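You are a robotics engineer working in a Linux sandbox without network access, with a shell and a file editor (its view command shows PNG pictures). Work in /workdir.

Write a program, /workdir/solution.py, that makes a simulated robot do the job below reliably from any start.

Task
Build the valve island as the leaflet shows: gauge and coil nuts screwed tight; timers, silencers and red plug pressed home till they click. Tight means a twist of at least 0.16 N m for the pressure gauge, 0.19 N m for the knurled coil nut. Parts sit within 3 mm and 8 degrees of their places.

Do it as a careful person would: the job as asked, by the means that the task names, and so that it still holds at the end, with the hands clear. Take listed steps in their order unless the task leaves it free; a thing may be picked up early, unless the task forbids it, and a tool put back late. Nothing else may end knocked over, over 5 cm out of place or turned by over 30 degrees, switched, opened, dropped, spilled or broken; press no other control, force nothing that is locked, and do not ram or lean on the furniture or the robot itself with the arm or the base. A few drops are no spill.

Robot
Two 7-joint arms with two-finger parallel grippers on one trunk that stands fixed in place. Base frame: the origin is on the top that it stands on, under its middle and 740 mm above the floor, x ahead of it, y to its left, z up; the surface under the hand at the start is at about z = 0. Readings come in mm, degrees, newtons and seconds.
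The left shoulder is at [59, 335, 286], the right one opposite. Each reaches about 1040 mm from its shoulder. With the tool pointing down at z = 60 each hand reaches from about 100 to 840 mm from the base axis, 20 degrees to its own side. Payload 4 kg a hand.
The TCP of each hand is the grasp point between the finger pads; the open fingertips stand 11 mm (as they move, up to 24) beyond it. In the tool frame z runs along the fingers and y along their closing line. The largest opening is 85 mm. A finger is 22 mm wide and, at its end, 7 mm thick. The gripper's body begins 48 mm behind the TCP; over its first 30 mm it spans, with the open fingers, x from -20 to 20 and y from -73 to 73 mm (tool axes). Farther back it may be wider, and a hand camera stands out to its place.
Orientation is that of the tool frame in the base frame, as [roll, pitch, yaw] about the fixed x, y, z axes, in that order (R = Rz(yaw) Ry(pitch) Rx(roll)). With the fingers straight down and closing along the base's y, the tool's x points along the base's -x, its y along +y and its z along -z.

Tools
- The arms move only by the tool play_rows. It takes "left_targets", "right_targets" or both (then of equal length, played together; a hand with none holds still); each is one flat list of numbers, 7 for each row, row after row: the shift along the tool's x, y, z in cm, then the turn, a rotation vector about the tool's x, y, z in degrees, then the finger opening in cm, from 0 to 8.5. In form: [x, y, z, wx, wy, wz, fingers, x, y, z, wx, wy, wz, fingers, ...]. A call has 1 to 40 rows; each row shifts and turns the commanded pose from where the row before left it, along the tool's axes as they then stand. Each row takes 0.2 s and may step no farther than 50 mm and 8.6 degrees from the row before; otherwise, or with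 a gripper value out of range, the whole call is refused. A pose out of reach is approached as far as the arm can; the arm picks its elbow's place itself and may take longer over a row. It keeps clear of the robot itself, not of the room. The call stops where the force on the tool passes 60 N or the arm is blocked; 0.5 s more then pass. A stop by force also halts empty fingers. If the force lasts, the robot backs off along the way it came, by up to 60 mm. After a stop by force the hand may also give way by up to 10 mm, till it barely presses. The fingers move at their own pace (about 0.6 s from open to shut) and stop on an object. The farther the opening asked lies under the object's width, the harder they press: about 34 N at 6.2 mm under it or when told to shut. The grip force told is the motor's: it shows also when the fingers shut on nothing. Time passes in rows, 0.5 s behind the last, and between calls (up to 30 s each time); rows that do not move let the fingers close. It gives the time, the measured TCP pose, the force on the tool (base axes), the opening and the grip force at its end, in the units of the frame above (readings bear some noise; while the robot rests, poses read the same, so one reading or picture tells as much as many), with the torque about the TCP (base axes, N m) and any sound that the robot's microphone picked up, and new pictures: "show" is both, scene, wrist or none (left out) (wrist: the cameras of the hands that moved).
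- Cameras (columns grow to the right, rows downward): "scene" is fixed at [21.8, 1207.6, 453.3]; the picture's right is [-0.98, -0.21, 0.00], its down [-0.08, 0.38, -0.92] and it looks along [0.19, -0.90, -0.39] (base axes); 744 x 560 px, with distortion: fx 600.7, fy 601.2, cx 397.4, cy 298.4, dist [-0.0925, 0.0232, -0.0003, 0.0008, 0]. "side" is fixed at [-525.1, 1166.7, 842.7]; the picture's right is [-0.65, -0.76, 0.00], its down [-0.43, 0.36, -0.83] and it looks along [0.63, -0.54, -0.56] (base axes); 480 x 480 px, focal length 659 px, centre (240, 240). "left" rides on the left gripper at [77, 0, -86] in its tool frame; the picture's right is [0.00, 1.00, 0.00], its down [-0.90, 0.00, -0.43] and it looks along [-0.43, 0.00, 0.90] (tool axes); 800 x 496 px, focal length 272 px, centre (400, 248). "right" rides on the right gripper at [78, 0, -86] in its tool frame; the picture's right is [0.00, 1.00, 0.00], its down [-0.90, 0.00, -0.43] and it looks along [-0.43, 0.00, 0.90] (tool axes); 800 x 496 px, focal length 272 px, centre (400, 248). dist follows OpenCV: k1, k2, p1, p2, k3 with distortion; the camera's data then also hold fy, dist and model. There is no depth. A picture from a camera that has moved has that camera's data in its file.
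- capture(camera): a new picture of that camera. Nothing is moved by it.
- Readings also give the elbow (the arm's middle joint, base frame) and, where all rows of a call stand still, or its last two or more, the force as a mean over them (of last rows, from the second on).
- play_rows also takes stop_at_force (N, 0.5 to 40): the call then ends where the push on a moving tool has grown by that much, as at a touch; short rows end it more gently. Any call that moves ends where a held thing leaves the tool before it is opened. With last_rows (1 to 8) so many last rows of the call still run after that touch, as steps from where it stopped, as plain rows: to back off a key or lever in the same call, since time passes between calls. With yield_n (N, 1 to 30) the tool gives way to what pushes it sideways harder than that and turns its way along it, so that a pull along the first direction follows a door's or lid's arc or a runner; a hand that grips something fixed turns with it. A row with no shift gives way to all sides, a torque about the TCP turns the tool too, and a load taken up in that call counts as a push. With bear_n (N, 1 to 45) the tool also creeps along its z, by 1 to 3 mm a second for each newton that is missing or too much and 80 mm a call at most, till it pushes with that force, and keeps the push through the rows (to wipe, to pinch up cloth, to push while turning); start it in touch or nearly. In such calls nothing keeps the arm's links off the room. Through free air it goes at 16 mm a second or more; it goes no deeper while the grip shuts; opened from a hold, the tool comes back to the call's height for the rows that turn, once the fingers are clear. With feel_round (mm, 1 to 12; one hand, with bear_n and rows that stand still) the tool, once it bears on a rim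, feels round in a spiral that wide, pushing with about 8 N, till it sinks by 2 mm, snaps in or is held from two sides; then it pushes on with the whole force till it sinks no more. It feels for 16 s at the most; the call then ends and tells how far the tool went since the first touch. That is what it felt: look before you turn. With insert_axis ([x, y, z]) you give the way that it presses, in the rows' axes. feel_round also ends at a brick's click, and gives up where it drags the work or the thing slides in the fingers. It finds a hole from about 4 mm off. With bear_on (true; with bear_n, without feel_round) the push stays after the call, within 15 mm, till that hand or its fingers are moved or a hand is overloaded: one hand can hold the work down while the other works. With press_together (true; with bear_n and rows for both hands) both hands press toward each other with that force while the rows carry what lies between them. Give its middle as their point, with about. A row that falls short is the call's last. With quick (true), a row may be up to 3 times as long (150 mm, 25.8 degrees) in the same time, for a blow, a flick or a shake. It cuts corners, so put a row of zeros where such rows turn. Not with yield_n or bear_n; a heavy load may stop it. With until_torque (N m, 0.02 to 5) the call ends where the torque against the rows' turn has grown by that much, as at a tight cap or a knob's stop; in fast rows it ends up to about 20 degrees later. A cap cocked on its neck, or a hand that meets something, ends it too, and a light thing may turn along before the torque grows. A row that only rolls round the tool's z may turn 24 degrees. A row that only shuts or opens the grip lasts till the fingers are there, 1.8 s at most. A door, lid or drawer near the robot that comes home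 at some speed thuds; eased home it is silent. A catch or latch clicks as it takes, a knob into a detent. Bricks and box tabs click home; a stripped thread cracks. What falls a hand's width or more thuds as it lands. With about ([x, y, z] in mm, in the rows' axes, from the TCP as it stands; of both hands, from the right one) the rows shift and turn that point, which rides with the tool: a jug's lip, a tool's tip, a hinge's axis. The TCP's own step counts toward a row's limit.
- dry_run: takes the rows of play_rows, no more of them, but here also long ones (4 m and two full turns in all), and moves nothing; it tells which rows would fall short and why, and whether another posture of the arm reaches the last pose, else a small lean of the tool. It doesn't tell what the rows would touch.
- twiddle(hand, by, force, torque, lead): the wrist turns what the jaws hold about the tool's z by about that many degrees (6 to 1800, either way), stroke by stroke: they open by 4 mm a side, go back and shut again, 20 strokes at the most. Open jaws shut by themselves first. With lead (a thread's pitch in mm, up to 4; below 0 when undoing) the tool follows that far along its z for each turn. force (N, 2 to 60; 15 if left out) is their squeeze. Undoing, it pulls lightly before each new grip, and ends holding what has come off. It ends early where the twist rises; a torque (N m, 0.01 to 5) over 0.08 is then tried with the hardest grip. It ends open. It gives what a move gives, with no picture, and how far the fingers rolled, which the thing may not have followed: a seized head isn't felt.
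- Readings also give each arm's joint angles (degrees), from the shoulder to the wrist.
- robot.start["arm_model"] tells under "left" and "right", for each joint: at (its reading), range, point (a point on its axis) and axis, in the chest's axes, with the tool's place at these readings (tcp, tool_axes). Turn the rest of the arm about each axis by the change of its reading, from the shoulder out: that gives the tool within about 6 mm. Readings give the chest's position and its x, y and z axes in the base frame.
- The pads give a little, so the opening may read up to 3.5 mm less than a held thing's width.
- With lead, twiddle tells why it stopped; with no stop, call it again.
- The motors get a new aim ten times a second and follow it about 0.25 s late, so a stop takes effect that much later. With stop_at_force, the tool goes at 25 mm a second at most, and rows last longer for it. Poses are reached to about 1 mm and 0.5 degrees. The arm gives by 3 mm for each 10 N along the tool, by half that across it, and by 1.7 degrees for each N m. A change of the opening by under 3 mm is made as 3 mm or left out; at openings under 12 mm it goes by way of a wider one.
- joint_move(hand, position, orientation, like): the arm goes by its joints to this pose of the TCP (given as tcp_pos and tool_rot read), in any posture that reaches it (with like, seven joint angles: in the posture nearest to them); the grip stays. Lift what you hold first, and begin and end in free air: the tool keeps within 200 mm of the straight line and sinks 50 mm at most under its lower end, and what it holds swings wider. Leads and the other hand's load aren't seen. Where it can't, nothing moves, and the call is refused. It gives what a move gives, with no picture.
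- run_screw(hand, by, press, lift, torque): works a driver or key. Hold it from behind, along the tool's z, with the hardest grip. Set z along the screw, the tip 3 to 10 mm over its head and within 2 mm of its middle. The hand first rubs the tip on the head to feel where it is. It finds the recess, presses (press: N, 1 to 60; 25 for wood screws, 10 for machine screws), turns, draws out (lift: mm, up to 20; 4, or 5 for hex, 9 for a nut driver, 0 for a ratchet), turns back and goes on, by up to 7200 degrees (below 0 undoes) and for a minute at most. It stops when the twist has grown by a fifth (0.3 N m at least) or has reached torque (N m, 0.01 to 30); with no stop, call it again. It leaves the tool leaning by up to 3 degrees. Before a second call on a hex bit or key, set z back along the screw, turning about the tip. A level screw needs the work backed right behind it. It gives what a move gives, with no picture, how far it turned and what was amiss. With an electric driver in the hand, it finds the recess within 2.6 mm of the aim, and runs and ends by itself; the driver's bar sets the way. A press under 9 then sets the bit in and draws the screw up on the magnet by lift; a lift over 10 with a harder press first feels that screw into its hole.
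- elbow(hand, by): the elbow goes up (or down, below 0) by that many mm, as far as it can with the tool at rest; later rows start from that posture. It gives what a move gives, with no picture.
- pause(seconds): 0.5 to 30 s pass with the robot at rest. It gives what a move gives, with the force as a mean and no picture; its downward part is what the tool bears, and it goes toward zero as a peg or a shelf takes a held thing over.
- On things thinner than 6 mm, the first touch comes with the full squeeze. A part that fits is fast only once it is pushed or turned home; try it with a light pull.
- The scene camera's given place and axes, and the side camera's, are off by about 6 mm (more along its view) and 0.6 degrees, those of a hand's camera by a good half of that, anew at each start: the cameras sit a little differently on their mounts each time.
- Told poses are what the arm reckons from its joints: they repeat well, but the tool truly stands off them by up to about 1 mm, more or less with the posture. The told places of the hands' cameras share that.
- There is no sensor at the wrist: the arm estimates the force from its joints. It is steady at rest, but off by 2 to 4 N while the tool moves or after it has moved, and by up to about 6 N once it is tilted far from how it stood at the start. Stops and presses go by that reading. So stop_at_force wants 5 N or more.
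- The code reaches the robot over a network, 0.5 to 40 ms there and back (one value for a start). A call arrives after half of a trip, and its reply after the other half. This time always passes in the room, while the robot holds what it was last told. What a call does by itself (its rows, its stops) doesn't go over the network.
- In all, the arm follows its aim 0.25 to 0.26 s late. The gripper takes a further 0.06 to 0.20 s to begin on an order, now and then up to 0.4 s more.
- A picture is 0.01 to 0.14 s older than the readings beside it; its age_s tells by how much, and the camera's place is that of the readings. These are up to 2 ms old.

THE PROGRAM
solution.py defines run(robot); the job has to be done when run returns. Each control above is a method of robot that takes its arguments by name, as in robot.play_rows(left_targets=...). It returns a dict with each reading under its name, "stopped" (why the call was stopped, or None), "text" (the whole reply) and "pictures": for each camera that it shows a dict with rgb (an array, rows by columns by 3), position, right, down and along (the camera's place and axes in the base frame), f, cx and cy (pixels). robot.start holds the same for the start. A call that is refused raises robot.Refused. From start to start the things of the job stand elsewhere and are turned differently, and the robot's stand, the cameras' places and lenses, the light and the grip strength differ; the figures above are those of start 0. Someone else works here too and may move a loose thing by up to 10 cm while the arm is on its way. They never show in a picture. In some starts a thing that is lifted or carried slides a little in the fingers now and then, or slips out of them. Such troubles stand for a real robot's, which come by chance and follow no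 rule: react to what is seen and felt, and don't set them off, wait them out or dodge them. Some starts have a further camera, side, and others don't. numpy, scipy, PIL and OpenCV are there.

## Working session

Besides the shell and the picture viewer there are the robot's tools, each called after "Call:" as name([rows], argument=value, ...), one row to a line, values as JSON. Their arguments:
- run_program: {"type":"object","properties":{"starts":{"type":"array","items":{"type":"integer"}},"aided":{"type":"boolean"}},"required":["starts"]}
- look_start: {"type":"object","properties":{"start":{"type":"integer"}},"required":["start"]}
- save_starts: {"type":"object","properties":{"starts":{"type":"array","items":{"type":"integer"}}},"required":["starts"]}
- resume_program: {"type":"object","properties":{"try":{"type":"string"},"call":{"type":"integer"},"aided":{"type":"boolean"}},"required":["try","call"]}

Start 0 reads:
t: 0.0
left_tcp_pos: [374.4, 548.3, 357.3]
left_tool_rot: [180.0, 0.0, 179.9]
left_force: [0.0, 0.0, 0.0]
left_wrist_torque: [0.0, 0.0, 0.0]
left_grip_width: 85.1
left_finger_force: 0.1
left_joint angles: [-13.3, 9.7, 26.5, 87.3, -4.3, 84.1, -140.0]
left_elbow: [130.0, 352.9, 699.9]
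right_tcp_pos: [374.8, 34.8, 277.8]
right_tool_rot: [180.0, 0.1, -180.0]
right_force: [0.0, 0.0, 0.0]
right_wrist_torque: [0.0, 0.0, 0.0]
right_grip_width: 85.1
right_finger_force: 0.1
right_joint angles: [49.3, 24.9, 0.3, 79.8, -0.1, 75.2, 131.1]
right_elbow: [180.0, -199.0, 666.9]
chest position: [0.0, -0.1, 285.8]
chest axes: [[1.0, -0.0004, 0.0], [0.0004, 1.0, 0.0], [0.0, 0.0, 1.0]]
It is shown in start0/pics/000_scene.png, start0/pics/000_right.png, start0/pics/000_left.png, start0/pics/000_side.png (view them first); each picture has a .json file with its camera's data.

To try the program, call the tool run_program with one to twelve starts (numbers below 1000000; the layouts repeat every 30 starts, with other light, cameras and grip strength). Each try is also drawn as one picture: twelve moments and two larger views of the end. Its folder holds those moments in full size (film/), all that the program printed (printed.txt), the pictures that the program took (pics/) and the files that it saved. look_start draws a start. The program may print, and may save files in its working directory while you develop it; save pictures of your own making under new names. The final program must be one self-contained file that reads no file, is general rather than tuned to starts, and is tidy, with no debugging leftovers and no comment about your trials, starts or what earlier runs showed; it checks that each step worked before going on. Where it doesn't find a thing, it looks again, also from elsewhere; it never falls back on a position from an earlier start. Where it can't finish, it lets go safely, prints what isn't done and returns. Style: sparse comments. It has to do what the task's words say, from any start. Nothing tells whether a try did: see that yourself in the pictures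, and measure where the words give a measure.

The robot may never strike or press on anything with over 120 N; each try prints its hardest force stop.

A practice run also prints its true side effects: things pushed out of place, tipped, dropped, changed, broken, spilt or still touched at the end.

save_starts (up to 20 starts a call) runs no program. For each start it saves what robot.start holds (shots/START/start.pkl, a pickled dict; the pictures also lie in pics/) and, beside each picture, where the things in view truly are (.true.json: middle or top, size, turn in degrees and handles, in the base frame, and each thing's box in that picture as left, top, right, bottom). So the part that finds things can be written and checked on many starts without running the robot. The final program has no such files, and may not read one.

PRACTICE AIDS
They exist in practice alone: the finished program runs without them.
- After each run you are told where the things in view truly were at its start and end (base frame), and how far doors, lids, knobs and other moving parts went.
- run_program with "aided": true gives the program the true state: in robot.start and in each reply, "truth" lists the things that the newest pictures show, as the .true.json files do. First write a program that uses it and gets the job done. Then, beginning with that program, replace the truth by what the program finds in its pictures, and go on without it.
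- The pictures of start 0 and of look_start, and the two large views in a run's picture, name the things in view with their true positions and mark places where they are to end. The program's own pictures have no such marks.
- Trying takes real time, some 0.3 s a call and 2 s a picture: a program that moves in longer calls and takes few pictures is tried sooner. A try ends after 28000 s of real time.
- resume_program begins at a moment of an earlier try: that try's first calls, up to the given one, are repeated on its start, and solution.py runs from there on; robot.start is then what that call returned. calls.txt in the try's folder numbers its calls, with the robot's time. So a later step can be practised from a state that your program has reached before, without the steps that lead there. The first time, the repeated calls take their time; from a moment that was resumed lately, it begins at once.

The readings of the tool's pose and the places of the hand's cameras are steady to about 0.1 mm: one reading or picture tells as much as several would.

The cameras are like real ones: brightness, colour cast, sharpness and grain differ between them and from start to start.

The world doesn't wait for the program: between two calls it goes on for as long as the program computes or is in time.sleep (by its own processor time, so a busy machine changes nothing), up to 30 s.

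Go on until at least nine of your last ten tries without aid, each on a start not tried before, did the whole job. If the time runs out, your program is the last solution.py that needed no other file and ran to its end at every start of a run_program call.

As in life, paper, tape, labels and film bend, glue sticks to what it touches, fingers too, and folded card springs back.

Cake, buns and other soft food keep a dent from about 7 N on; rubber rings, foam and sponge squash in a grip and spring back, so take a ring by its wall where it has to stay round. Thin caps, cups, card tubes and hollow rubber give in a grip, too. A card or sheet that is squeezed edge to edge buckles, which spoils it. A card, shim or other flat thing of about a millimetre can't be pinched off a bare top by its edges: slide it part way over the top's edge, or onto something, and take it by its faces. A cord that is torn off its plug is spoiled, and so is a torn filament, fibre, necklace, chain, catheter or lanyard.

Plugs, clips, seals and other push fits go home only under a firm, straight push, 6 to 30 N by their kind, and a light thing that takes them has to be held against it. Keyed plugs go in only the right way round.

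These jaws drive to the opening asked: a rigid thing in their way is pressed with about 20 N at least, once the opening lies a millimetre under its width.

```bash
cd /workdir; ls -laR . | head -60; for f in start0/pics/*.json; do echo $f; cat $f; echo; done; nproc; free -g; python3 -c "import cv2, scipy, numpy; print(cv2.__version__, scipy.__version__, numpy.__version__)"; pip list 2>/dev/null
```

```text
.:
total 16
drwxr-xr-x  4 agent agent 4096 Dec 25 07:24 .
drwxr-xr-x 22 root  root  4096 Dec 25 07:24 ..
drwxr-xr-x  2 agent agent 4096 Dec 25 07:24 pics
drwxr-xr-x  3 agent agent 4096 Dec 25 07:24 start0

./pics:
total 8
drwxr-xr-x 2 agent agent 4096 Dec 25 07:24 .
drwxr-xr-x 4 agent agent 4096 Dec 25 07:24 ..

./start0:
total 12
drwxr-xr-x 3 agent agent 4096 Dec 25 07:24 .
drwxr-xr-x 4 agent agent 4096 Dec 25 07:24 ..
drwxr-xr-x 2 agent agent 4096 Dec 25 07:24 pics

./start0/pics:
total 2108
drwxr-xr-x 2 agent agent   4096 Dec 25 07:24 .
drwxr-xr-x 3 agent agent   4096 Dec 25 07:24 ..
-rw-r--r-- 1 agent agent    193 Jan  1  1970 000_left.json
-rw-r--r-- 1 agent agent 631889 Jan  1  1970 000_left.png
-rw-r--r-- 1 agent agent    193 Jan  1  1970 000_right.json
-rw-r--r-- 1 agent agent 553811 Jan  1  1970 000_right.png
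-rw-r--r-- 1 agent agent    274 Jan  1  1970 000_scene.json
-rw-r--r-- 1 agent agent 550489 Jan  1  1970 000_scene.png
-rw-r--r-- 1 agent agent    197 Jan  1  1970 000_side.json
-rw-r--r-- 1 agent agent 385913 Jan  1  1970 000_side.png
start0/pics/000_left.json
{"position": [297.9, 548.0, 443.9], "right": [0.0019, 1.0, -0.0013], "down": [0.9032, -0.0012, 0.4292], "along": [0.4292, -0.002, -0.9032], "f": 272.3, "cx": 400.0, "cy": 248.0, "age_s": 0.033}
start0/pics/000_right.json
{"position": [297.8, 35.2, 361.8], "right": [0.0011, 1.0, -0.0008], "down": [0.9025, -0.0006, 0.4307], "along": [0.4307, -0.0012, -0.9025], "f": 272.3, "cx": 400.0, "cy": 248.0, "age_s": 0.046}
start0/pics/000_scene.json
{"position": [21.8, 1207.6, 453.3], "right": [-0.9779, -0.2089, 0.0], "down": [-0.0805, 0.377, -0.9227], "along": [0.1927, -0.9024, -0.3855], "f": 600.7, "cx": 397.4, "cy": 298.4, "fy": 601.2, "dist": [-0.0925, 0.0232, -0.0003, 0.0008, 0], "model": "radial", "age_s": 0.075}
start0/pics/000_side.json
{"position": [-525.1, 1166.7, 842.7], "right": [-0.6473, -0.7622, 0.0], "down": [-0.4273, 0.3629, -0.8281], "along": [0.6312, -0.536, -0.5606], "f": 659.4, "cx": 240.0, "cy": 240.0, "age_s": 0.054}
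2
               total        used        free      shared  buff/cache   available
Mem:               3           0           3           0           0           3
Swap:              0           0           0
4.12.0 1.16.1 2.3.5
```

View /workdir/start0/pics/000_scene.png

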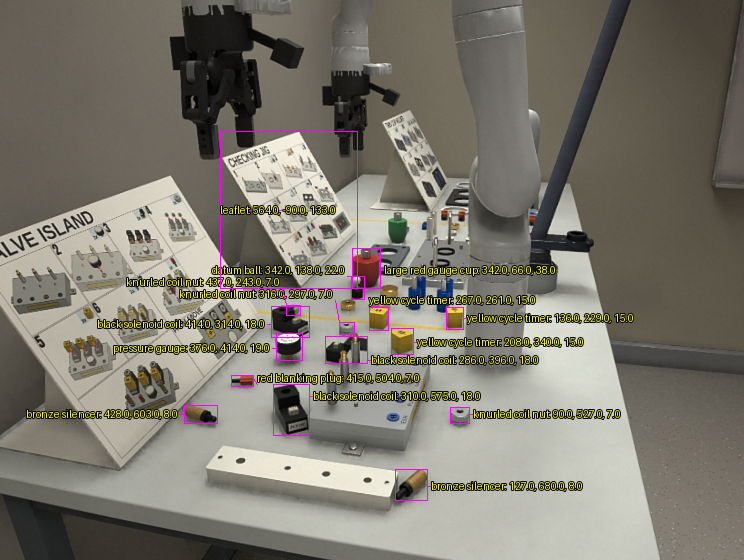

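View /workdir/start0/pics/000_right.png

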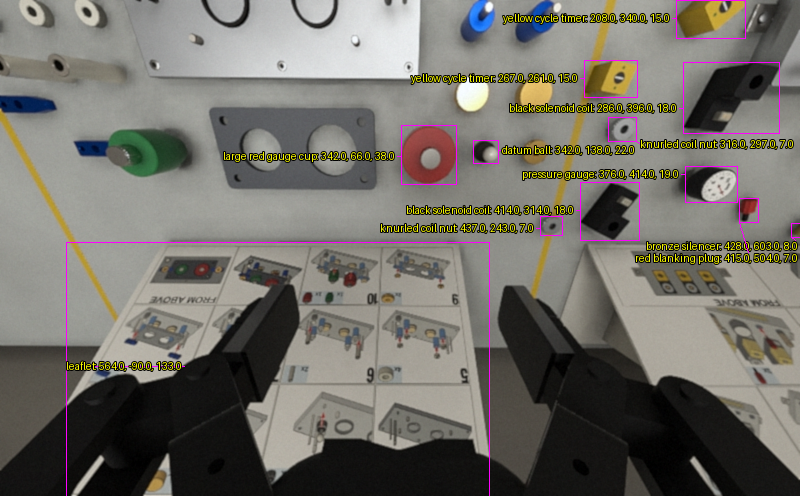

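View /workdir/start0/pics/000_left.png

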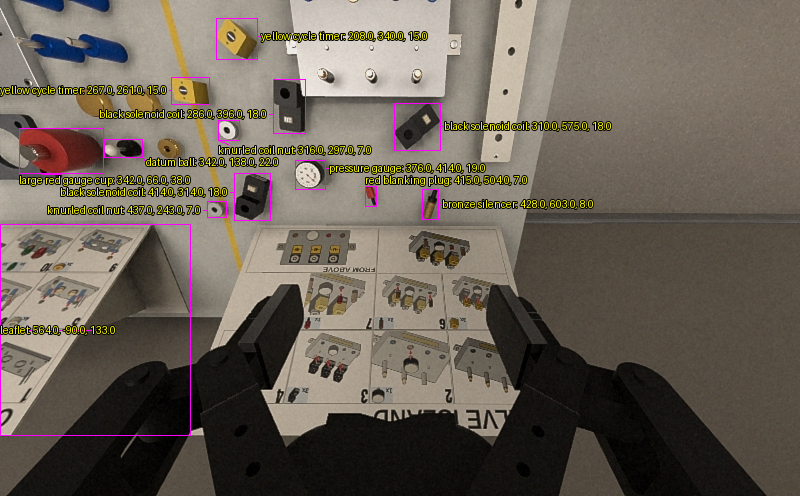

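View /workdir/start0/pics/000_side.png

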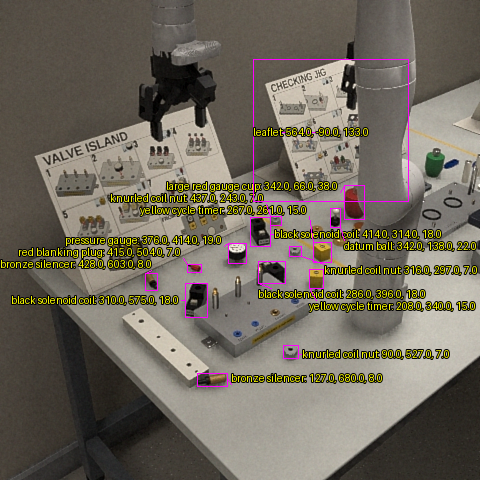

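Call:
save_starts(starts=[0,1,2,3,4,5,6,7,8,9,10,11,12,13,14,15,16,17,18,19])

```text
shots/0: start.pkl, pics/000_scene.true.json, pics/000_right.true.json, pics/000_left.true.json, pics/000_side.true.json
shots/1: start.pkl, pics/000_scene.true.json, pics/000_right.true.json, pics/000_left.true.json, pics/000_side.true.json
shots/2: start.pkl, pics/000_scene.true.json, pics/000_right.true.json, pics/000_left.true.json, pics/000_side.true.json
shots/3: start.pkl, pics/000_scene.true.json, pics/000_right.true.json, pics/000_left.true.json, pics/000_side.true.json
shots/4: start.pkl, pics/000_scene.true.json, pics/000_right.true.json, pics/000_left.true.json, pics/000_side.true.json
shots/5: start.pkl, pics/000_scene.true.json, pics/000_right.true.json, pics/000_left.true.json, pics/000_side.true.json
shots/6: start.pkl, pics/000_scene.true.json, pics/000_right.true.json, pics/000_left.true.json, pics/000_side.true.json
shots/7: start.pkl, pics/000_scene.true.json, pics/000_right.true.json, pics/000_left.true.json, pics/000_side.true.json
shots/8: start.pkl, pics/000_scene.true.json, pics/000_right.true.json, pics/000_left.true.json, pics/000_side.true.json
shots/9: start.pkl, pics/000_scene.true.json, pics/000_right.true.json, pics/000_left.true.json, pics/000_side.true.json
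shots/10: start.pkl, pics/000_scene.true.json, pics/000_right.true.json, pics/000_left.true.json, pics/000_side.true.json
shots/11: start.pkl, pics/000_scene.true.json, pics/000_right.true.json, pics/000_left.true.json, pics/000_side.true.json
shots/12: start.pkl, pics/000_scene.true.json, pics/000_right.true.json, pics/000_left.true.json, pics/000_side.true.json
shots/13: start.pkl, pics/000_scene.true.json, pics/000_right.true.json, pics/000_left.true.json, pics/000_side.true.json
shots/14: start.pkl, pics/000_scene.true.json, pics/000_right.true.json, pics/000_left.true.json, pics/000_side.true.json
shots/15: start.pkl, pics/000_scene.true.json, pics/000_right.true.json, pics/000_left.true.json, pics/000_side.true.json
shots/16: start.pkl, pics/000_scene.true.json, pics/000_right.true.json, pics/000_left.true.json, pics/000_side.true.json
shots/17: start.pkl, pics/000_scene.true.json, pics/000_right.true.json, pics/000_left.true.json, pics/000_side.true.json
shots/18: start.pkl, pics/000_scene.true.json, pics/000_right.true.json, pics/000_left.true.json, pics/000_side.true.json
shots/19: start.pkl, pics/000_scene.true.json, pics/000_right.true.json, pics/000_left.true.json, pics/000_side.true.json
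```

Call:
save_starts(starts=[20,21,22,23,24,25,26,27,28,29])

```text
shots/20: start.pkl, pics/000_scene.true.json, pics/000_right.true.json, pics/000_left.true.json, pics/000_side.true.json
shots/21: start.pkl, pics/000_scene.true.json, pics/000_right.true.json, pics/000_left.true.json, pics/000_side.true.json
shots/22: start.pkl, pics/000_scene.true.json, pics/000_right.true.json, pics/000_left.true.json, pics/000_side.true.json
shots/23: start.pkl, pics/000_scene.true.json, pics/000_right.true.json, pics/000_left.true.json, pics/000_side.true.json
shots/24: start.pkl, pics/000_scene.true.json, pics/000_right.true.json, pics/000_left.true.json, pics/000_side.true.json
shots/25: start.pkl, pics/000_scene.true.json, pics/000_right.true.json, pics/000_left.true.json, pics/000_side.true.json
shots/26: start.pkl, pics/000_scene.true.json, pics/000_right.true.json, pics/000_left.true.json, pics/000_side.true.json
shots/27: start.pkl, pics/000_scene.true.json, pics/000_right.true.json, pics/000_left.true.json, pics/000_side.true.json
shots/28: start.pkl, pics/000_scene.true.json, pics/000_right.true.json, pics/000_left.true.json, pics/000_side.true.json
shots/29: start.pkl, pics/000_scene.true.json, pics/000_right.true.json, pics/000_left.true.json, pics/000_side.true.json
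```

```bash
cd /workdir; ls -R shots/0; for f in shots/0/pics/*.true.json; do echo $f; cat $f; echo; done; python3 -c "
import pickle
s=pickle.load(open('shots/0/start.pkl','rb'))
for k,v in s.items():
    if k=='pictures':
        for kk,vv in v.items(): print(kk,{a:(b if a!='rgb' else b.shape) for a,b in vv.items()})
    else: print(k,v)
"
```

```text
shots/0:
pics
start.pkl

shots/0/pics:
000_left.json
000_left.png
000_left.true.json
000_right.json
000_right.png
000_right.true.json
000_scene.json
000_scene.png
000_scene.true.json
000_side.json
000_side.png
000_side.true.json
shots/0/pics/000_left.true.json
{"time_s": 0.0, "things": [{"name": "black solenoid coil", "centre": [286.0, 396.0, 18.0], "size": [30.0, 62.0, 36.0], "yaw": 81.0, "tilt": 0, "foot_top_z": [0.0, 36.0], "box": [273, 79, 305, 133]}, {"name": "black solenoid coil", "centre": [414.0, 314.0, 18.0], "size": [30.0, 62.0, 36.0], "yaw": -114.0, "tilt": 0, "foot_top_z": [0.0, 36.0], "box": [234, 173, 270, 220]}, {"name": "black solenoid coil", "centre": [310.0, 575.0, 18.0], "size": [30.0, 62.0, 36.0], "yaw": -142.0, "tilt": 0, "foot_top_z": [0.0, 36.0], "box": [394, 103, 440, 150]}, {"name": "bronze silencer", "centre": [127.0, 680.0, 8.0], "size": [16.0, 16.0, 50.0], "yaw": -115.0, "tilt": 90, "foot_top_z": [0.0, 16.0]}, {"name": "bronze silencer", "centre": [428.0, 603.0, 8.0], "size": [16.0, 16.0, 50.0], "yaw": -15.0, "tilt": 90, "foot_top_z": [0.0, 16.0], "box": [422, 189, 438, 219]}, {"name": "red blanking plug", "centre": [415.0, 504.0, 7.0], "size": [14.0, 14.0, 32.0], "yaw": 17.0, "tilt": 90, "foot_top_z": [0.0, 14.0], "box": [365, 186, 376, 206]}, {"name": "pressure gauge", "centre": [376.0, 414.0, 19.0], "size": [40.0, 40.0, 37.0], "yaw": -180.0, "tilt": 0, "foot_top_z": [0.0, 37.0], "box": [295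, 160, 325, 189]}, {"name": "knurled coil nut", "centre": [316.0, 297.0, 7.0], "size": [25.0, 25.0, 14.0], "yaw": -61.0, "tilt": 0, "foot_top_z": [0.0, 14.0], "box": [218, 120, 239, 140]}, {"name": "yellow cycle timer", "centre": [267.0, 261.0, 15.0], "size": [27.0, 27.0, 30.0], "yaw": 171.0, "tilt": 0, "foot_top_z": [0.0, 30.0], "box": [171, 77, 209, 104]}, {"name": "knurled coil nut", "centre": [437.0, 243.0, 7.0], "size": [25.0, 25.0, 14.0], "yaw": 24.0, "tilt": 0, "foot_top_z": [0.0, 14.0], "box": [207, 201, 226, 217]}, {"name": "yellow cycle timer", "centre": [136.0, 229.0, 15.0], "size": [27.0, 27.0, 30.0], "yaw": 105.0, "tilt": 0, "foot_top_z": [0.0, 30.0]}, {"name": "knurled coil nut", "centre": [90.0, 527.0, 7.0], "size": [25.0, 25.0, 14.0], "yaw": -128.0, "tilt": 0, "foot_top_z": [0.0, 14.0]}, {"name": "yellow cycle timer", "centre": [208.0, 340.0, 15.0], "size": [27.0, 27.0, 30.0], "yaw": -44.0, "tilt": 0, "foot_top_z": [0.0, 30.0], "box": [216, 18, 257, 59]}, {"name": "large red gauge cup", "centre": [342.0, 66.0, 38.0], "size": [58.0, 58.0, 76.0], "yaw": -90.0, "tilt": 0, "foot_top_z": [0.0, 76.0], "box": [19, 128, 103, 173]}, {"name": "datum ball", "centre": [342.0, 138.0, 22.0], "size": [24.0, 24.0, 44.0], "yaw": 180.0, "tilt": 0, "foot_top_z": [0.0, 44.0], "box": [104, 139, 142, 157]}, {"name": "leaflet", "centre": [564.0, -90.0, 133.0], "size": [420.0, 193.0, 265.0], "yaw": -90.0, "tilt": 0, "foot_top_z": [0.0, 265.0], "box": [0, 224, 190, 435]}]}
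shots/0/pics/000_right.true.json
{"time_s": 0.0, "things": [{"name": "black solenoid coil", "centre": [286.0, 396.0, 18.0], "size": [30.0, 62.0, 36.0], "yaw": 81.0, "tilt": 0, "foot_top_z": [0.0, 36.0], "box": [683, 62, 779, 133]}, {"name": "black solenoid coil", "centre": [414.0, 314.0, 18.0], "size": [30.0, 62.0, 36.0], "yaw": -114.0, "tilt": 0, "foot_top_z": [0.0, 36.0], "box": [580, 182, 639, 240]}, {"name": "black solenoid coil", "centre": [310.0, 575.0, 18.0], "size": [30.0, 62.0, 36.0], "yaw": -142.0, "tilt": 0, "foot_top_z": [0.0, 36.0]}, {"name": "bronze silencer", "centre": [127.0, 680.0, 8.0], "size": [16.0, 16.0, 50.0], "yaw": -115.0, "tilt": 90, "foot_top_z": [0.0, 16.0]}, {"name": "bronze silencer", "centre": [428.0, 603.0, 8.0], "size": [16.0, 16.0, 50.0], "yaw": -15.0, "tilt": 90, "foot_top_z": [0.0, 16.0], "box": [791, 223, 800, 237]}, {"name": "red blanking plug", "centre": [415.0, 504.0, 7.0], "size": [14.0, 14.0, 32.0], "yaw": 17.0, "tilt": 90, "foot_top_z": [0.0, 14.0], "box": [739, 198, 758, 222]}, {"name": "pressure gauge", "centre": [376.0, 414.0, 19.0], "size": [40.0, 40.0, 37.0], "yaw": -180.0, "tilt": 0, "foot_top_z": [0.0, 37.0], "box": [685, 166, 737, 202]}, {"name": "knurled coil nut", "centre": [316.0, 297.0, 7.0], "size": [25.0, 25.0, 14.0], "yaw": -61.0, "tilt": 0, "foot_top_z": [0.0, 14.0], "box": [608, 117, 636, 141]}, {"name": "yellow cycle timer", "centre": [267.0, 261.0, 15.0], "size": [27.0, 27.0, 30.0], "yaw": 171.0, "tilt": 0, "foot_top_z": [0.0, 30.0], "box": [584, 60, 637, 97]}, {"name": "knurled coil nut", "centre": [437.0, 243.0, 7.0], "size": [25.0, 25.0, 14.0], "yaw": 24.0, "tilt": 0, "foot_top_z": [0.0, 14.0], "box": [540, 216, 562, 235]}, {"name": "yellow cycle timer", "centre": [136.0, 229.0, 15.0], "size": [27.0, 27.0, 30.0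], "yaw": 105.0, "tilt": 0, "foot_top_z": [0.0, 30.0]}, {"name": "knurled coil nut", "centre": [90.0, 527.0, 7.0], "size": [25.0, 25.0, 14.0], "yaw": -128.0, "tilt": 0, "foot_top_z": [0.0, 14.0]}, {"name": "yellow cycle timer", "centre": [208.0, 340.0, 15.0], "size": [27.0, 27.0, 30.0], "yaw": -44.0, "tilt": 0, "foot_top_z": [0.0, 30.0], "box": [676, 0, 745, 38]}, {"name": "large red gauge cup", "centre": [342.0, 66.0, 38.0], "size": [58.0, 58.0, 76.0], "yaw": -90.0, "tilt": 0, "foot_top_z": [0.0, 76.0], "box": [401, 125, 456, 184]}, {"name": "datum ball", "centre": [342.0, 138.0, 22.0], "size": [24.0, 24.0, 44.0], "yaw": 180.0, "tilt": 0, "foot_top_z": [0.0, 44.0], "box": [473, 140, 498, 163]}, {"name": "leaflet", "centre": [564.0, -90.0, 133.0], "size": [420.0, 193.0, 265.0], "yaw": -90.0, "tilt": 0, "foot_top_z": [0.0, 265.0], "box": [66, 242, 489, 496]}]}
shots/0/pics/000_scene.true.json
{"time_s": 0.0, "things": [{"name": "black solenoid coil", "centre": [286.0, 396.0, 18.0], "size": [30.0, 62.0, 36.0], "yaw": 81.0, "tilt": 0, "foot_top_z": [0.0, 36.0], "box": [325, 336, 367, 363]}, {"name": "black solenoid coil", "centre": [414.0, 314.0, 18.0], "size": [30.0, 62.0, 36.0], "yaw": -114.0, "tilt": 0, "foot_top_z": [0.0, 36.0], "box": [271, 306, 309, 337]}, {"name": "black solenoid coil", "centre": [310.0, 575.0, 18.0], "size": [30.0, 62.0, 36.0], "yaw": -142.0, "tilt": 0, "foot_top_z": [0.0, 36.0], "box": [273, 384, 309, 435]}, {"name": "bronze silencer", "centre": [127.0, 680.0, 8.0], "size": [16.0, 16.0, 50.0], "yaw": -115.0, "tilt": 90, "foot_top_z": [0.0, 16.0], "box": [395, 469, 427, 500]}, {"name": "bronze silencer", "centre": [428.0, 603.0, 8.0], "size": [16.0, 16.0, 50.0], "yaw": -15.0, "tilt": 90, "foot_top_z": [0.0, 16.0], "box": [184, 405, 217, 423]}, {"name":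 "red blanking plug", "centre": [415.0, 504.0, 7.0], "size": [14.0, 14.0, 32.0], "yaw": 17.0, "tilt": 90, "foot_top_z": [0.0, 14.0], "box": [231, 375, 253, 386]}, {"name": "pressure gauge", "centre": [376.0, 414.0, 19.0], "size": [40.0, 40.0, 37.0], "yaw": -180.0, "tilt": 0, "foot_top_z": [0.0, 37.0], "box": [276, 333, 302, 360]}, {"name": "knurled coil nut", "centre": [316.0, 297.0, 7.0], "size": [25.0, 25.0, 14.0], "yaw": -61.0, "tilt": 0, "foot_top_z": [0.0, 14.0], "box": [339, 322, 354, 334]}, {"name": "yellow cycle timer", "centre": [267.0, 261.0, 15.0], "size": [27.0, 27.0, 30.0], "yaw": 171.0, "tilt": 0, "foot_top_z": [0.0, 30.0], "box": [369, 307, 388, 330]}, {"name": "knurled coil nut", "centre": [437.0, 243.0, 7.0], "size": [25.0, 25.0, 14.0], "yaw": 24.0, "tilt": 0, "foot_top_z": [0.0, 14.0], "box": [286, 305, 300, 315]}, {"name": "yellow cycle timer", "centre": [136.0, 229.0, 15.0], "size": [27.0, 27.0, 30.0], "yaw": 105.0, "tilt": 0, "foot_top_z": [0.0, 30.0], "box": [446, 307, 463, 329]}, {"name": "knurled coil nut", "centre": [90.0, 527.0, 7.0], "size": [25.0, 25.0, 14.0], "yaw": -128.0, "tilt": 0, "foot_top_z": [0.0, 14.0], "box": [450, 407, 469, 423]}, {"name": "yellow cycle timer", "centre": [208.0, 340.0, 15.0], "size": [27.0, 27.0, 30.0], "yaw": -44.0, "tilt": 0, "foot_top_z": [0.0, 30.0], "box": [391, 328, 413, 354]}, {"name": "large red gauge cup", "centre": [342.0, 66.0, 38.0], "size": [58.0, 58.0, 76.0], "yaw": -90.0, "tilt": 0, "foot_top_z": [0.0, 76.0], "box": [352, 248, 380, 288]}, {"name": "datum ball", "centre": [342.0, 138.0, 22.0], "size": [24.0, 24.0, 44.0], "yaw": 180.0, "tilt": 0, "foot_top_z": [0.0, 44.0], "box": [351, 276, 364, 299]}, {"name": "leaflet", "centre": [564.0, -90.0, 133.0], "size": [420.0, 193.0, 265.0], "yaw": -90.0, "tilt":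 0, "foot_top_z": [0.0, 265.0], "box": [220, 131, 357, 288]}]}
shots/0/pics/000_side.true.json
{"time_s": 0.0, "things": [{"name": "black solenoid coil", "centre": [286.0, 396.0, 18.0], "size": [30.0, 62.0, 36.0], "yaw": 81.0, "tilt": 0, "foot_top_z": [0.0, 36.0], "box": [258, 261, 285, 283]}, {"name": "black solenoid coil", "centre": [414.0, 314.0, 18.0], "size": [30.0, 62.0, 36.0], "yaw": -114.0, "tilt": 0, "foot_top_z": [0.0, 36.0], "box": [250, 217, 270, 246]}, {"name": "black solenoid coil", "centre": [310.0, 575.0, 18.0], "size": [30.0, 62.0, 36.0], "yaw": -142.0, "tilt": 0, "foot_top_z": [0.0, 36.0], "box": [185, 283, 207, 317]}, {"name": "bronze silencer", "centre": [127.0, 680.0, 8.0], "size": [16.0, 16.0, 50.0], "yaw": -115.0, "tilt": 90, "foot_top_z": [0.0, 16.0], "box": [197, 373, 227, 386]}, {"name": "bronze silencer", "centre": [428.0, 603.0, 8.0], "size": [16.0, 16.0, 50.0], "yaw": -15.0, "tilt": 90, "foot_top_z": [0.0, 16.0], "box": [145, 273, 157, 290]}, {"name": "red blanking plug", "centre": [415.0, 504.0, 7.0], "size": [14.0, 14.0, 32.0], "yaw": 17.0, "tilt": 90, "foot_top_z": [0.0, 14.0], "box": [187, 264, 201, 272]}, {"name": "pressure gauge", "centre": [376.0, 414.0, 19.0], "size": [40.0, 40.0, 37.0], "yaw": -180.0, "tilt": 0, "foot_top_z": [0.0, 37.0], "box": [228, 243, 246, 263]}, {"name": "knurled coil nut", "centre": [316.0, 297.0, 7.0], "size": [25.0, 25.0, 14.0], "yaw": -61.0, "tilt": 0, "foot_top_z": [0.0, 14.0], "box": [289, 246, 301, 256]}, {"name": "yellow cycle timer", "centre": [267.0, 261.0, 15.0], "size": [27.0, 27.0, 30.0], "yaw": 171.0, "tilt": 0, "foot_top_z": [0.0, 30.0], "box": [313, 242, 331, 262]}, {"name": "knurled coil nut", "centre": [437.0, 243.0, 7.0], "size": [25.0, 25.0, 14.0], "yaw": 24.0, "tilt": 0, "foot_top_z": [0.0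, 14.0], "box": [270, 216, 281, 225]}, {"name": "yellow cycle timer", "centre": [136.0, 229.0, 15.0], "size": [27.0, 27.0, 30.0], "yaw": 105.0, "tilt": 0, "foot_top_z": [0.0, 30.0]}, {"name": "knurled coil nut", "centre": [90.0, 527.0, 7.0], "size": [25.0, 25.0, 14.0], "yaw": -128.0, "tilt": 0, "foot_top_z": [0.0, 14.0], "box": [283, 345, 298, 358]}, {"name": "yellow cycle timer", "centre": [208.0, 340.0, 15.0], "size": [27.0, 27.0, 30.0], "yaw": -44.0, "tilt": 0, "foot_top_z": [0.0, 30.0], "box": [309, 269, 323, 288]}, {"name": "large red gauge cup", "centre": [342.0, 66.0, 38.0], "size": [58.0, 58.0, 76.0], "yaw": -90.0, "tilt": 0, "foot_top_z": [0.0, 76.0], "box": [344, 185, 364, 219]}, {"name": "datum ball", "centre": [342.0, 138.0, 22.0], "size": [24.0, 24.0, 44.0], "yaw": 180.0, "tilt": 0, "foot_top_z": [0.0, 44.0], "box": [330, 208, 340, 227]}, {"name": "leaflet", "centre": [564.0, -90.0, 133.0], "size": [420.0, 193.0, 265.0], "yaw": -90.0, "tilt": 0, "foot_top_z": [0.0, 265.0], "box": [253, 59, 408, 201]}]}
stopped None
text t: 0.0
left_tcp_pos: [374.4, 548.3, 357.3]
left_tool_rot: [180.0, 0.0, 179.9]
left_force: [0.0, 0.0, 0.0]
left_wrist_torque: [0.0, 0.0, 0.0]
left_grip_width: 85.1
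left_finger_force: 0.1
left_joint angles: [-13.3, 9.7, 26.5, 87.3, -4.3, 84.1, -140.0]
left_elbow: [130.0, 352.9, 699.9]
right_tcp_pos: [374.8, 34.8, 277.8]
right_tool_rot: [180.0, 0.1, -180.0]
right_force: [0.0, 0.0, 0.0]
right_wrist_torque: [0.0, 0.0, 0.0]
right_grip_width: 85.1
right_finger_force: 0.1
right_joint angles: [49.3, 24.9, 0.3, 79.8, -0.1, 75.2, 131.1]
right_elbow: [180.0, -199.0, 666.9]
chest position: [0.0, -0.1, 285.8]
chest axes: [[1.0, -0.0004, 0.0], [0.0004, 1.0, 0.0], [0.0, 0.0, 1.0]]
t 0.0
left_tcp_pos [374.4, 548.3, 357.3]
left_tool_rot [180.0, 0.0, 179.9]
left_force [0.0, 0.0, 0.0]
left_wrist_torque [0.0, 0.0, 0.0]
left_grip_width 85.1
left_finger_force 0.1
left_joint angles [-13.3, 9.7, 26.5, 87.3, -4.3, 84.1, -140.0]
left_elbow [130.0, 352.9, 699.9]
right_tcp_pos [374.8, 34.8, 277.8]
right_tool_rot [180.0, 0.1, -180.0]
right_force [0.0, 0.0, 0.0]
right_wrist_torque [0.0, 0.0, 0.0]
right_grip_width 85.1
right_finger_force 0.1
right_joint angles [49.3, 24.9, 0.3, 79.8, -0.1, 75.2, 131.1]
right_elbow [180.0, -199.0, 666.9]
chest position [0.0, -0.1, 285.8]
chest axes [[1.0, -0.0004, 0.0], [0.0004, 1.0, 0.0], [0.0, 0.0, 1.0]]
scene {'position': array([  21.8, 1207.6,  453.3]), 'right': array([-0.9779, -0.2089,  0.    ]), 'down': array([-0.0805,  0.377 , -0.9227]), 'along': array([ 0.1927, -0.9024, -0.3855]), 'f': 600.7, 'cx': 397.4, 'cy': 298.4, 'fy': 601.2, 'dist': array([-0.0925,  0.0232, -0.0003,  0.0008,  0.    ]), 'model': 'radial', 'age_s': 0.075, 'rgb': (560, 744, 3)}
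right {'position': array([297.8,  35.2, 361.8]), 'right': array([ 1.1e-03,  1.0e+00, -8.0e-04]), 'down': array([ 9.025e-01, -6.000e-04,  4.307e-01]), 'along': array([ 0.4307, -0.0012, -0.9025]), 'f': 272.3, 'cx': 400.0, 'cy': 248.0, 'age_s': 0.046, 'rgb': (496, 800, 3)}
left {'position': array([297.9, 548. , 443.9]), 'right': array([ 0.0019,  1.    , -0.0013]), 'down': array([ 0.9032, -0.0012,  0.4292]), 'along': array([ 0.4292, -0.002 , -0.9032]), 'f': 272.3, 'cx': 400.0, 'cy': 248.0, 'age_s': 0.033, 'rgb': (496, 800, 3)}
side {'position': array([-525.1, 1166.7,  842.7]), 'right': array([-0.6473, -0.7622,  0.    ]), 'down': array([-0.4273,  0.3629, -0.8281]), 'along': array([ 0.6312, -0.536 , -0.5606]), 'f': 659.4, 'cx': 240.0, 'cy': 240.0, 'age_s': 0.054, 'rgb': (480, 480, 3)}
arm_model {'left': {'at': [-13.29, 9.69, 26.51, 87.3, -4.29, 84.05, -140.03], 'range': [[-175.0, 175.0], [-126.0, 126.0], [-175.0, 175.0], [2.0, 145.0], [-175.0, 175.0], [-117.0, 117.0], [-175.0, 175.0]], 'point': [[60.0, 330.0, -128.3], [58.8, 335.2, 0.0], [91.8, 349.6, 207.4], [130.3, 352.8, 414.3], [293.3, 481.0, 392.2], [374.2, 548.4, 381.2], [374.2, 548.4, 213.7]], 'axis': [[0.0, 0.0, -1.0], [-0.2299, 0.9732, 0.0], [0.1638, 0.0387, 0.9857], [-0.634, 0.7697, 0.0751], [0.7627, 0.6384, -0.104], [-0.6418, 0.7669, 0.0008], [-0.0007, 0.0004, -1.0]], 'slides': [False, False, False, False, False, False, False], 'tcp': [374.1, 548.4, 71.7], 'tool_axes': [[-1.0, 0.0008, 0.0007], [0.0008, 1.0, 0.0004], [-0.0007, 0.0004, -1.0]]}, 'right': {'at': [49.27, 24.94, 0.33, 79.81, -0.14, 75.18, 131.07], 'range': [[-175.0, 175.0], [-126.0, 126.0], [-175.0, 175.0], [2.0, 145.0], [-175.0, 175.0], [-117.0, 117.0], [-175.0, 175.0]], 'point': [[60.0, -330.0, -128.3], [64.1, -333.5, 0.0], [126.8, -270.4, 190.8], [179.9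, -199.0, 381.5], [307.5, -42.9, 328.5], [374.7, 34.4, 301.5], [374.7, 34.7, 134.0]], 'axis': [[0.0, 0.0, 1.0], [-0.7578, 0.6525, 0.0], [-0.2752, -0.3195, -0.9067], [-0.7543, 0.6565, -0.0025], [-0.6354, -0.729, 0.2546], [-0.7539, 0.657, -0.0001], [-0.0009, -0.0009, 1.0]], 'slides': [False, False, False, False, False, False, False], 'tcp': [374.8, 34.8, -8.0], 'tool_axes': [[-1.0, 0.0001, -0.0009], [0.0001, 1.0, 0.0009], [0.0009, 0.0009, -1.0]]}}
```

```bash
cd /workdir; which gcc g++ cc clang; python3 -V; python3 -c "import matplotlib" ; python3 -c "import torch"; python3 -c "import sklearn"; python3 -c "import numba"; mkdir -p w; cat > w/mont.py <<'E'
import cv2,sys,numpy as np
def mont(ims,cols,out,scale=1):
    ims=[cv2.resize(i,None,fx=scale,fy=scale,interpolation=cv2.INTER_AREA if scale<1 else cv2.INTER_CUBIC) for i in ims]
    h=max(i.shape[0] for i in ims);w=max(i.shape[1] for i in ims)
    rows=(len(ims)+cols-1)//cols
    M=np.zeros((rows*h,cols*w,3),np.uint8)
    for k,i in enumerate(ims):
        M[(k//cols)*h:(k//cols)*h+i.shape[0],(k%cols)*w:(k%cols)*w+i.shape[1]]=i
    cv2.imwrite(out,M)
if __name__=='__main__':
    mont([cv2.imread(f) for f in sys.argv[4:]],int(sys.argv[2]),sys.argv[1],float(sys.argv[3]))
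E
python3 w/mont.py w/a.png 3 0.8 shots/{1,2,3,4,5,6}/pics/000_scene.png
python3 w/mont.py w/b.png 2 1 shots/{1,2,3,4,5,6}/pics/000_left.png
python3 - <<'E'
import pickle,json
for i in range(30):
    s=pickle.load(open(f'/workdir/shots/{i}/start.pkl','rb'))
    print(i,s['left_tcp_pos'],s['left_tool_rot'],s['right_tcp_pos'],list(s['pictures']),s['pictures']['left']['f'],s['pictures']['left']['rgb'].shape, s['chest position'], s['pictures']['scene']['position'])
E
```

```text
Python 3.13.15
0 [374.4, 548.3, 357.3] [180.0, 0.0, 179.9] [374.8, 34.8, 277.8] ['scene', 'right', 'left', 'side'] 272.3 (496, 800, 3) [0.0, -0.1, 285.8] [  21.8 1207.6  453.3]
1 [368.1, 508.1, 353.7] [179.9, 0.2, 179.8] [374.3, 32.6, 282.1] ['scene', 'right', 'left', 'side'] 272.3 (496, 800, 3) [-0.1, 0.1, 285.7] [ 119.  1029.3  319.6]
2 [67.9, 805.3, 271.8] [180.0, 0.0, 180.0] [375.1, 17.6, 325.2] ['scene', 'right', 'left', 'side'] 272.3 (496, 800, 3) [0.2, 0.1, 285.9] [  55.8 1227.8  558.1]
3 [447.2, 440.7, 313.6] [180.0, 0.1, 179.9] [374.5, 35.0, 360.1] ['scene', 'right', 'left', 'side'] 272.3 (496, 800, 3) [-0.1, 0.1, 285.7] [ 419.4 1232.6  633.7]
4 [396.8, 435.7, 347.6] [-180.0, 0.0, -180.0] [372.6, 51.8, 304.0] ['scene', 'right', 'left', 'side'] 272.3 (496, 800, 3) [-0.0, 0.1, 285.8] [571.2 890.9 453.4]
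5 [420.8, 550.4, 336.1] [-180.0, 0.0, 179.9] [375.1, 31.3, 367.2] ['scene', 'right', 'left', 'side'] 272.3 (496, 800, 3) [-0.1, 0.1, 285.8] [ 544.2 -878.8  462.8]
6 [410.9, 630.1, 315.7] [-180.0, 0.0, 180.0] [372.0, 57.9, 249.8] ['scene', 'right', 'left', 'side'] 272.3 (496, 800, 3) [-0.2, -0.1, 285.8] [-590.5 -549.5  562.9]
7 [402.7, 480.7, 311.5] [180.0, 0.0, 180.0] [374.3, 39.3, 364.9] ['scene', 'right', 'left', 'side'] 272.3 (496, 800, 3) [0.1, 0.1, 285.8] [-276.7 1150.6  363.5]
8 [364.7, 504.6, 344.8] [-180.0, 0.0, 179.9] [374.7, 34.8, 280.1] ['scene', 'right', 'left', 'side'] 272.3 (496, 800, 3) [-0.1, -0.1, 285.7] [ 131.9 -661.4  370.1]
9 [422.8, 492.4, 353.5] [-180.0, 0.0, 179.9] [374.9, 32.5, 315.3] ['scene', 'right', 'left', 'side'] 272.3 (496, 800, 3) [0.0, -0.1, 286.0] [-317.1 1443.6  672.2]
10 [63.3, 677.1, 326.7] [180.0, 0.0, 179.8] [369.5, 71.2, 364.9] ['scene', 'right', 'left', 'side'] 272.3 (496, 800, 3) [-0.0, 0.0, 286.0] [-270.2 1474.5  645.4]
11 [68.2, 805.1, 308.1] [180.0, 0.0, 180.0] [369.8, 73.0, 326.6] ['scene', 'right', 'left', 'side'] 272.3 (496, 800, 3) [0.0, 0.1, 285.8] [-238.4 1213.5  498.8]
12 [421.6, 490.8, 338.5] [180.0, 0.2, 180.0] [370.8, 62.2, 249.4] ['scene', 'right', 'left', 'side'] 272.3 (496, 800, 3) [-0.0, -0.1, 285.8] [-240.6 1191.8  391.6]
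13 [399.2, 605.9, 341.7] [-179.9, 0.0, 180.0] [374.2, 41.5, 249.4] ['scene', 'right', 'left', 'side'] 272.3 (496, 800, 3) [0.1, -0.0, 285.8] [ 397.1 -501.8  502.9]
14 [64.8, 801.5, 296.3] [180.0, 0.0, -180.0] [373.9, 46.1, 333.6] ['scene', 'right', 'left', 'side'] 272.3 (496, 800, 3) [0.1, -0.0, 285.9] [  53.3 1293.4  363.5]
15 [395.9, 585.3, 315.2] [-180.0, 0.0, 180.0] [374.4, 35.0, 360.7] ['scene', 'right', 'left', 'side'] 272.3 (496, 800, 3) [-0.1, -0.2, 285.7] [-144.7 1231.4  382.5]
16 [62.4, 676.9, 312.0] [-180.0, 0.0, -180.0] [374.6, 37.0, 348.3] ['scene', 'right', 'left', 'side'] 272.3 (496, 800, 3) [0.0, 0.1, 285.9] [-191.2 1580.5  486.6]
17 [492.7, 542.0, 307.2] [180.0, 0.0, -180.0] [376.1, 7.3, 316.2] ['scene', 'right', 'left', 'side'] 272.3 (496, 800, 3) [0.0, 0.1, 285.7] [478.8 997.  556.4]
18 [62.2, 676.3, 308.4] [180.0, 0.0, 180.0] [375.4, 19.9, 368.3] ['scene', 'right', 'left', 'side'] 272.3 (496, 800, 3) [0.1, 0.0, 285.8] [-5.0000e-01  1.2633e+03  3.9290e+02]
19 [446.3, 412.9, 331.0] [-180.0, 0.0, 179.9] [373.5, 43.3, 349.7] ['scene', 'right', 'left', 'side'] 272.3 (496, 800, 3) [-0.2, -0.1, 285.9] [-293.9 -452.3  351. ]
20 [64.8, 801.2, 277.6] [180.0, 0.0, 180.0] [375.7, 20.7, 323.5] ['scene', 'right', 'left', 'side'] 272.3 (496, 800, 3) [0.0, -0.1, 285.8] [-481.3 1472.1  539. ]
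21 [459.2, 519.6, 347.7] [-179.8, 0.1, 179.9] [452.4, 82.7, 327.4] ['scene', 'right', 'left', 'side'] 272.3 (496, 800, 3) [-0.1, 0.0, 285.8] [  74.7 1282.2  498.1]
22 [466.9, 527.6, 337.4] [-179.9, 0.1, -180.0] [368.9, 71.3, 349.1] ['scene', 'right', 'left', 'side'] 272.3 (496, 800, 3) [-0.1, -0.1, 285.8] [-284.9 -411.1  525.5]
23 [479.7, 404.0, 363.0] [-180.0, 0.0, 179.9] [375.3, -22.7, 337.5] ['scene', 'right', 'left', 'side'] 272.3 (496, 800, 3) [0.1, 0.1, 285.7] [ 141.7 -579.9  446.9]
24 [62.0, 676.0, 378.5] [-180.0, 0.0, -180.0] [376.0, 11.6, 302.1] ['scene', 'right', 'left', 'side'] 272.3 (496, 800, 3) [-0.1, -0.1, 285.7] [ 165.5 1263.6  481.1]
25 [443.8, 534.4, 314.4] [-180.0, 0.0, -180.0] [369.3, 70.3, 374.7] ['scene', 'right', 'left', 'side'] 272.3 (496, 800, 3) [0.1, -0.0, 285.8] [-487.6 -680.   589.7]
26 [360.6, 512.7, 359.1] [180.0, 0.0, 179.9] [453.1, 78.2, 299.1] ['scene', 'right', 'left', 'side'] 272.3 (496, 800, 3) [0.0, 0.1, 285.9] [-161.9 1237.   443.9]
27 [406.2, 616.9, 279.9] [-180.0, 0.1, 180.0] [374.8, 40.3, 351.6] ['scene', 'right', 'left', 'side'] 272.3 (496, 800, 3) [0.1, 0.1, 285.9] [-268.6 1214.7  493.6]
28 [363.9, 483.4, 365.8] [-180.0, 0.0, 179.9] [372.1, 55.9, 343.8] ['scene', 'right', 'left', 'side'] 272.3 (496, 800, 3) [0.1, -0.2, 285.8] [-199.  -427.4  494.4]
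29 [62.4, 676.6, 323.7] [180.0, 0.0, 180.0] [375.6, 16.1, 329.5] ['scene', 'right', 'left', 'side'] 272.3 (496, 800, 3) [-0.1, 0.1, 285.8] [  42.9 1278.3  400.7]which: no gcc in (/usr/local/sbin:/usr/local/bin:/usr/sbin:/usr/bin:/sbin:/bin)
which: no g++ in (/usr/local/sbin:/usr/local/bin:/usr/sbin:/usr/bin:/sbin:/bin)
which: no cc in (/usr/local/sbin:/usr/local/bin:/usr/sbin:/usr/bin:/sbin:/bin)
which: no clang in (/usr/local/sbin:/usr/local/bin:/usr/sbin:/usr/bin:/sbin:/bin)
Traceback (most recent call last):
  File "<string>", line 1, in <module>
    import matplotlib
ModuleNotFoundError: No module named 'matplotlib'
Traceback (most recent call last):
  File "<string>", line 1, in <module>
    import torch
ModuleNotFoundError: No module named 'torch'
Traceback (most recent call last):
  File "<string>", line 1, in <module>
    import sklearn
ModuleNotFoundError: No module named 'sklearn'
Traceback (most recent call last):
  File "<string>", line 1, in <module>
    import numba
ModuleNotFoundError: No module named 'numba'
```

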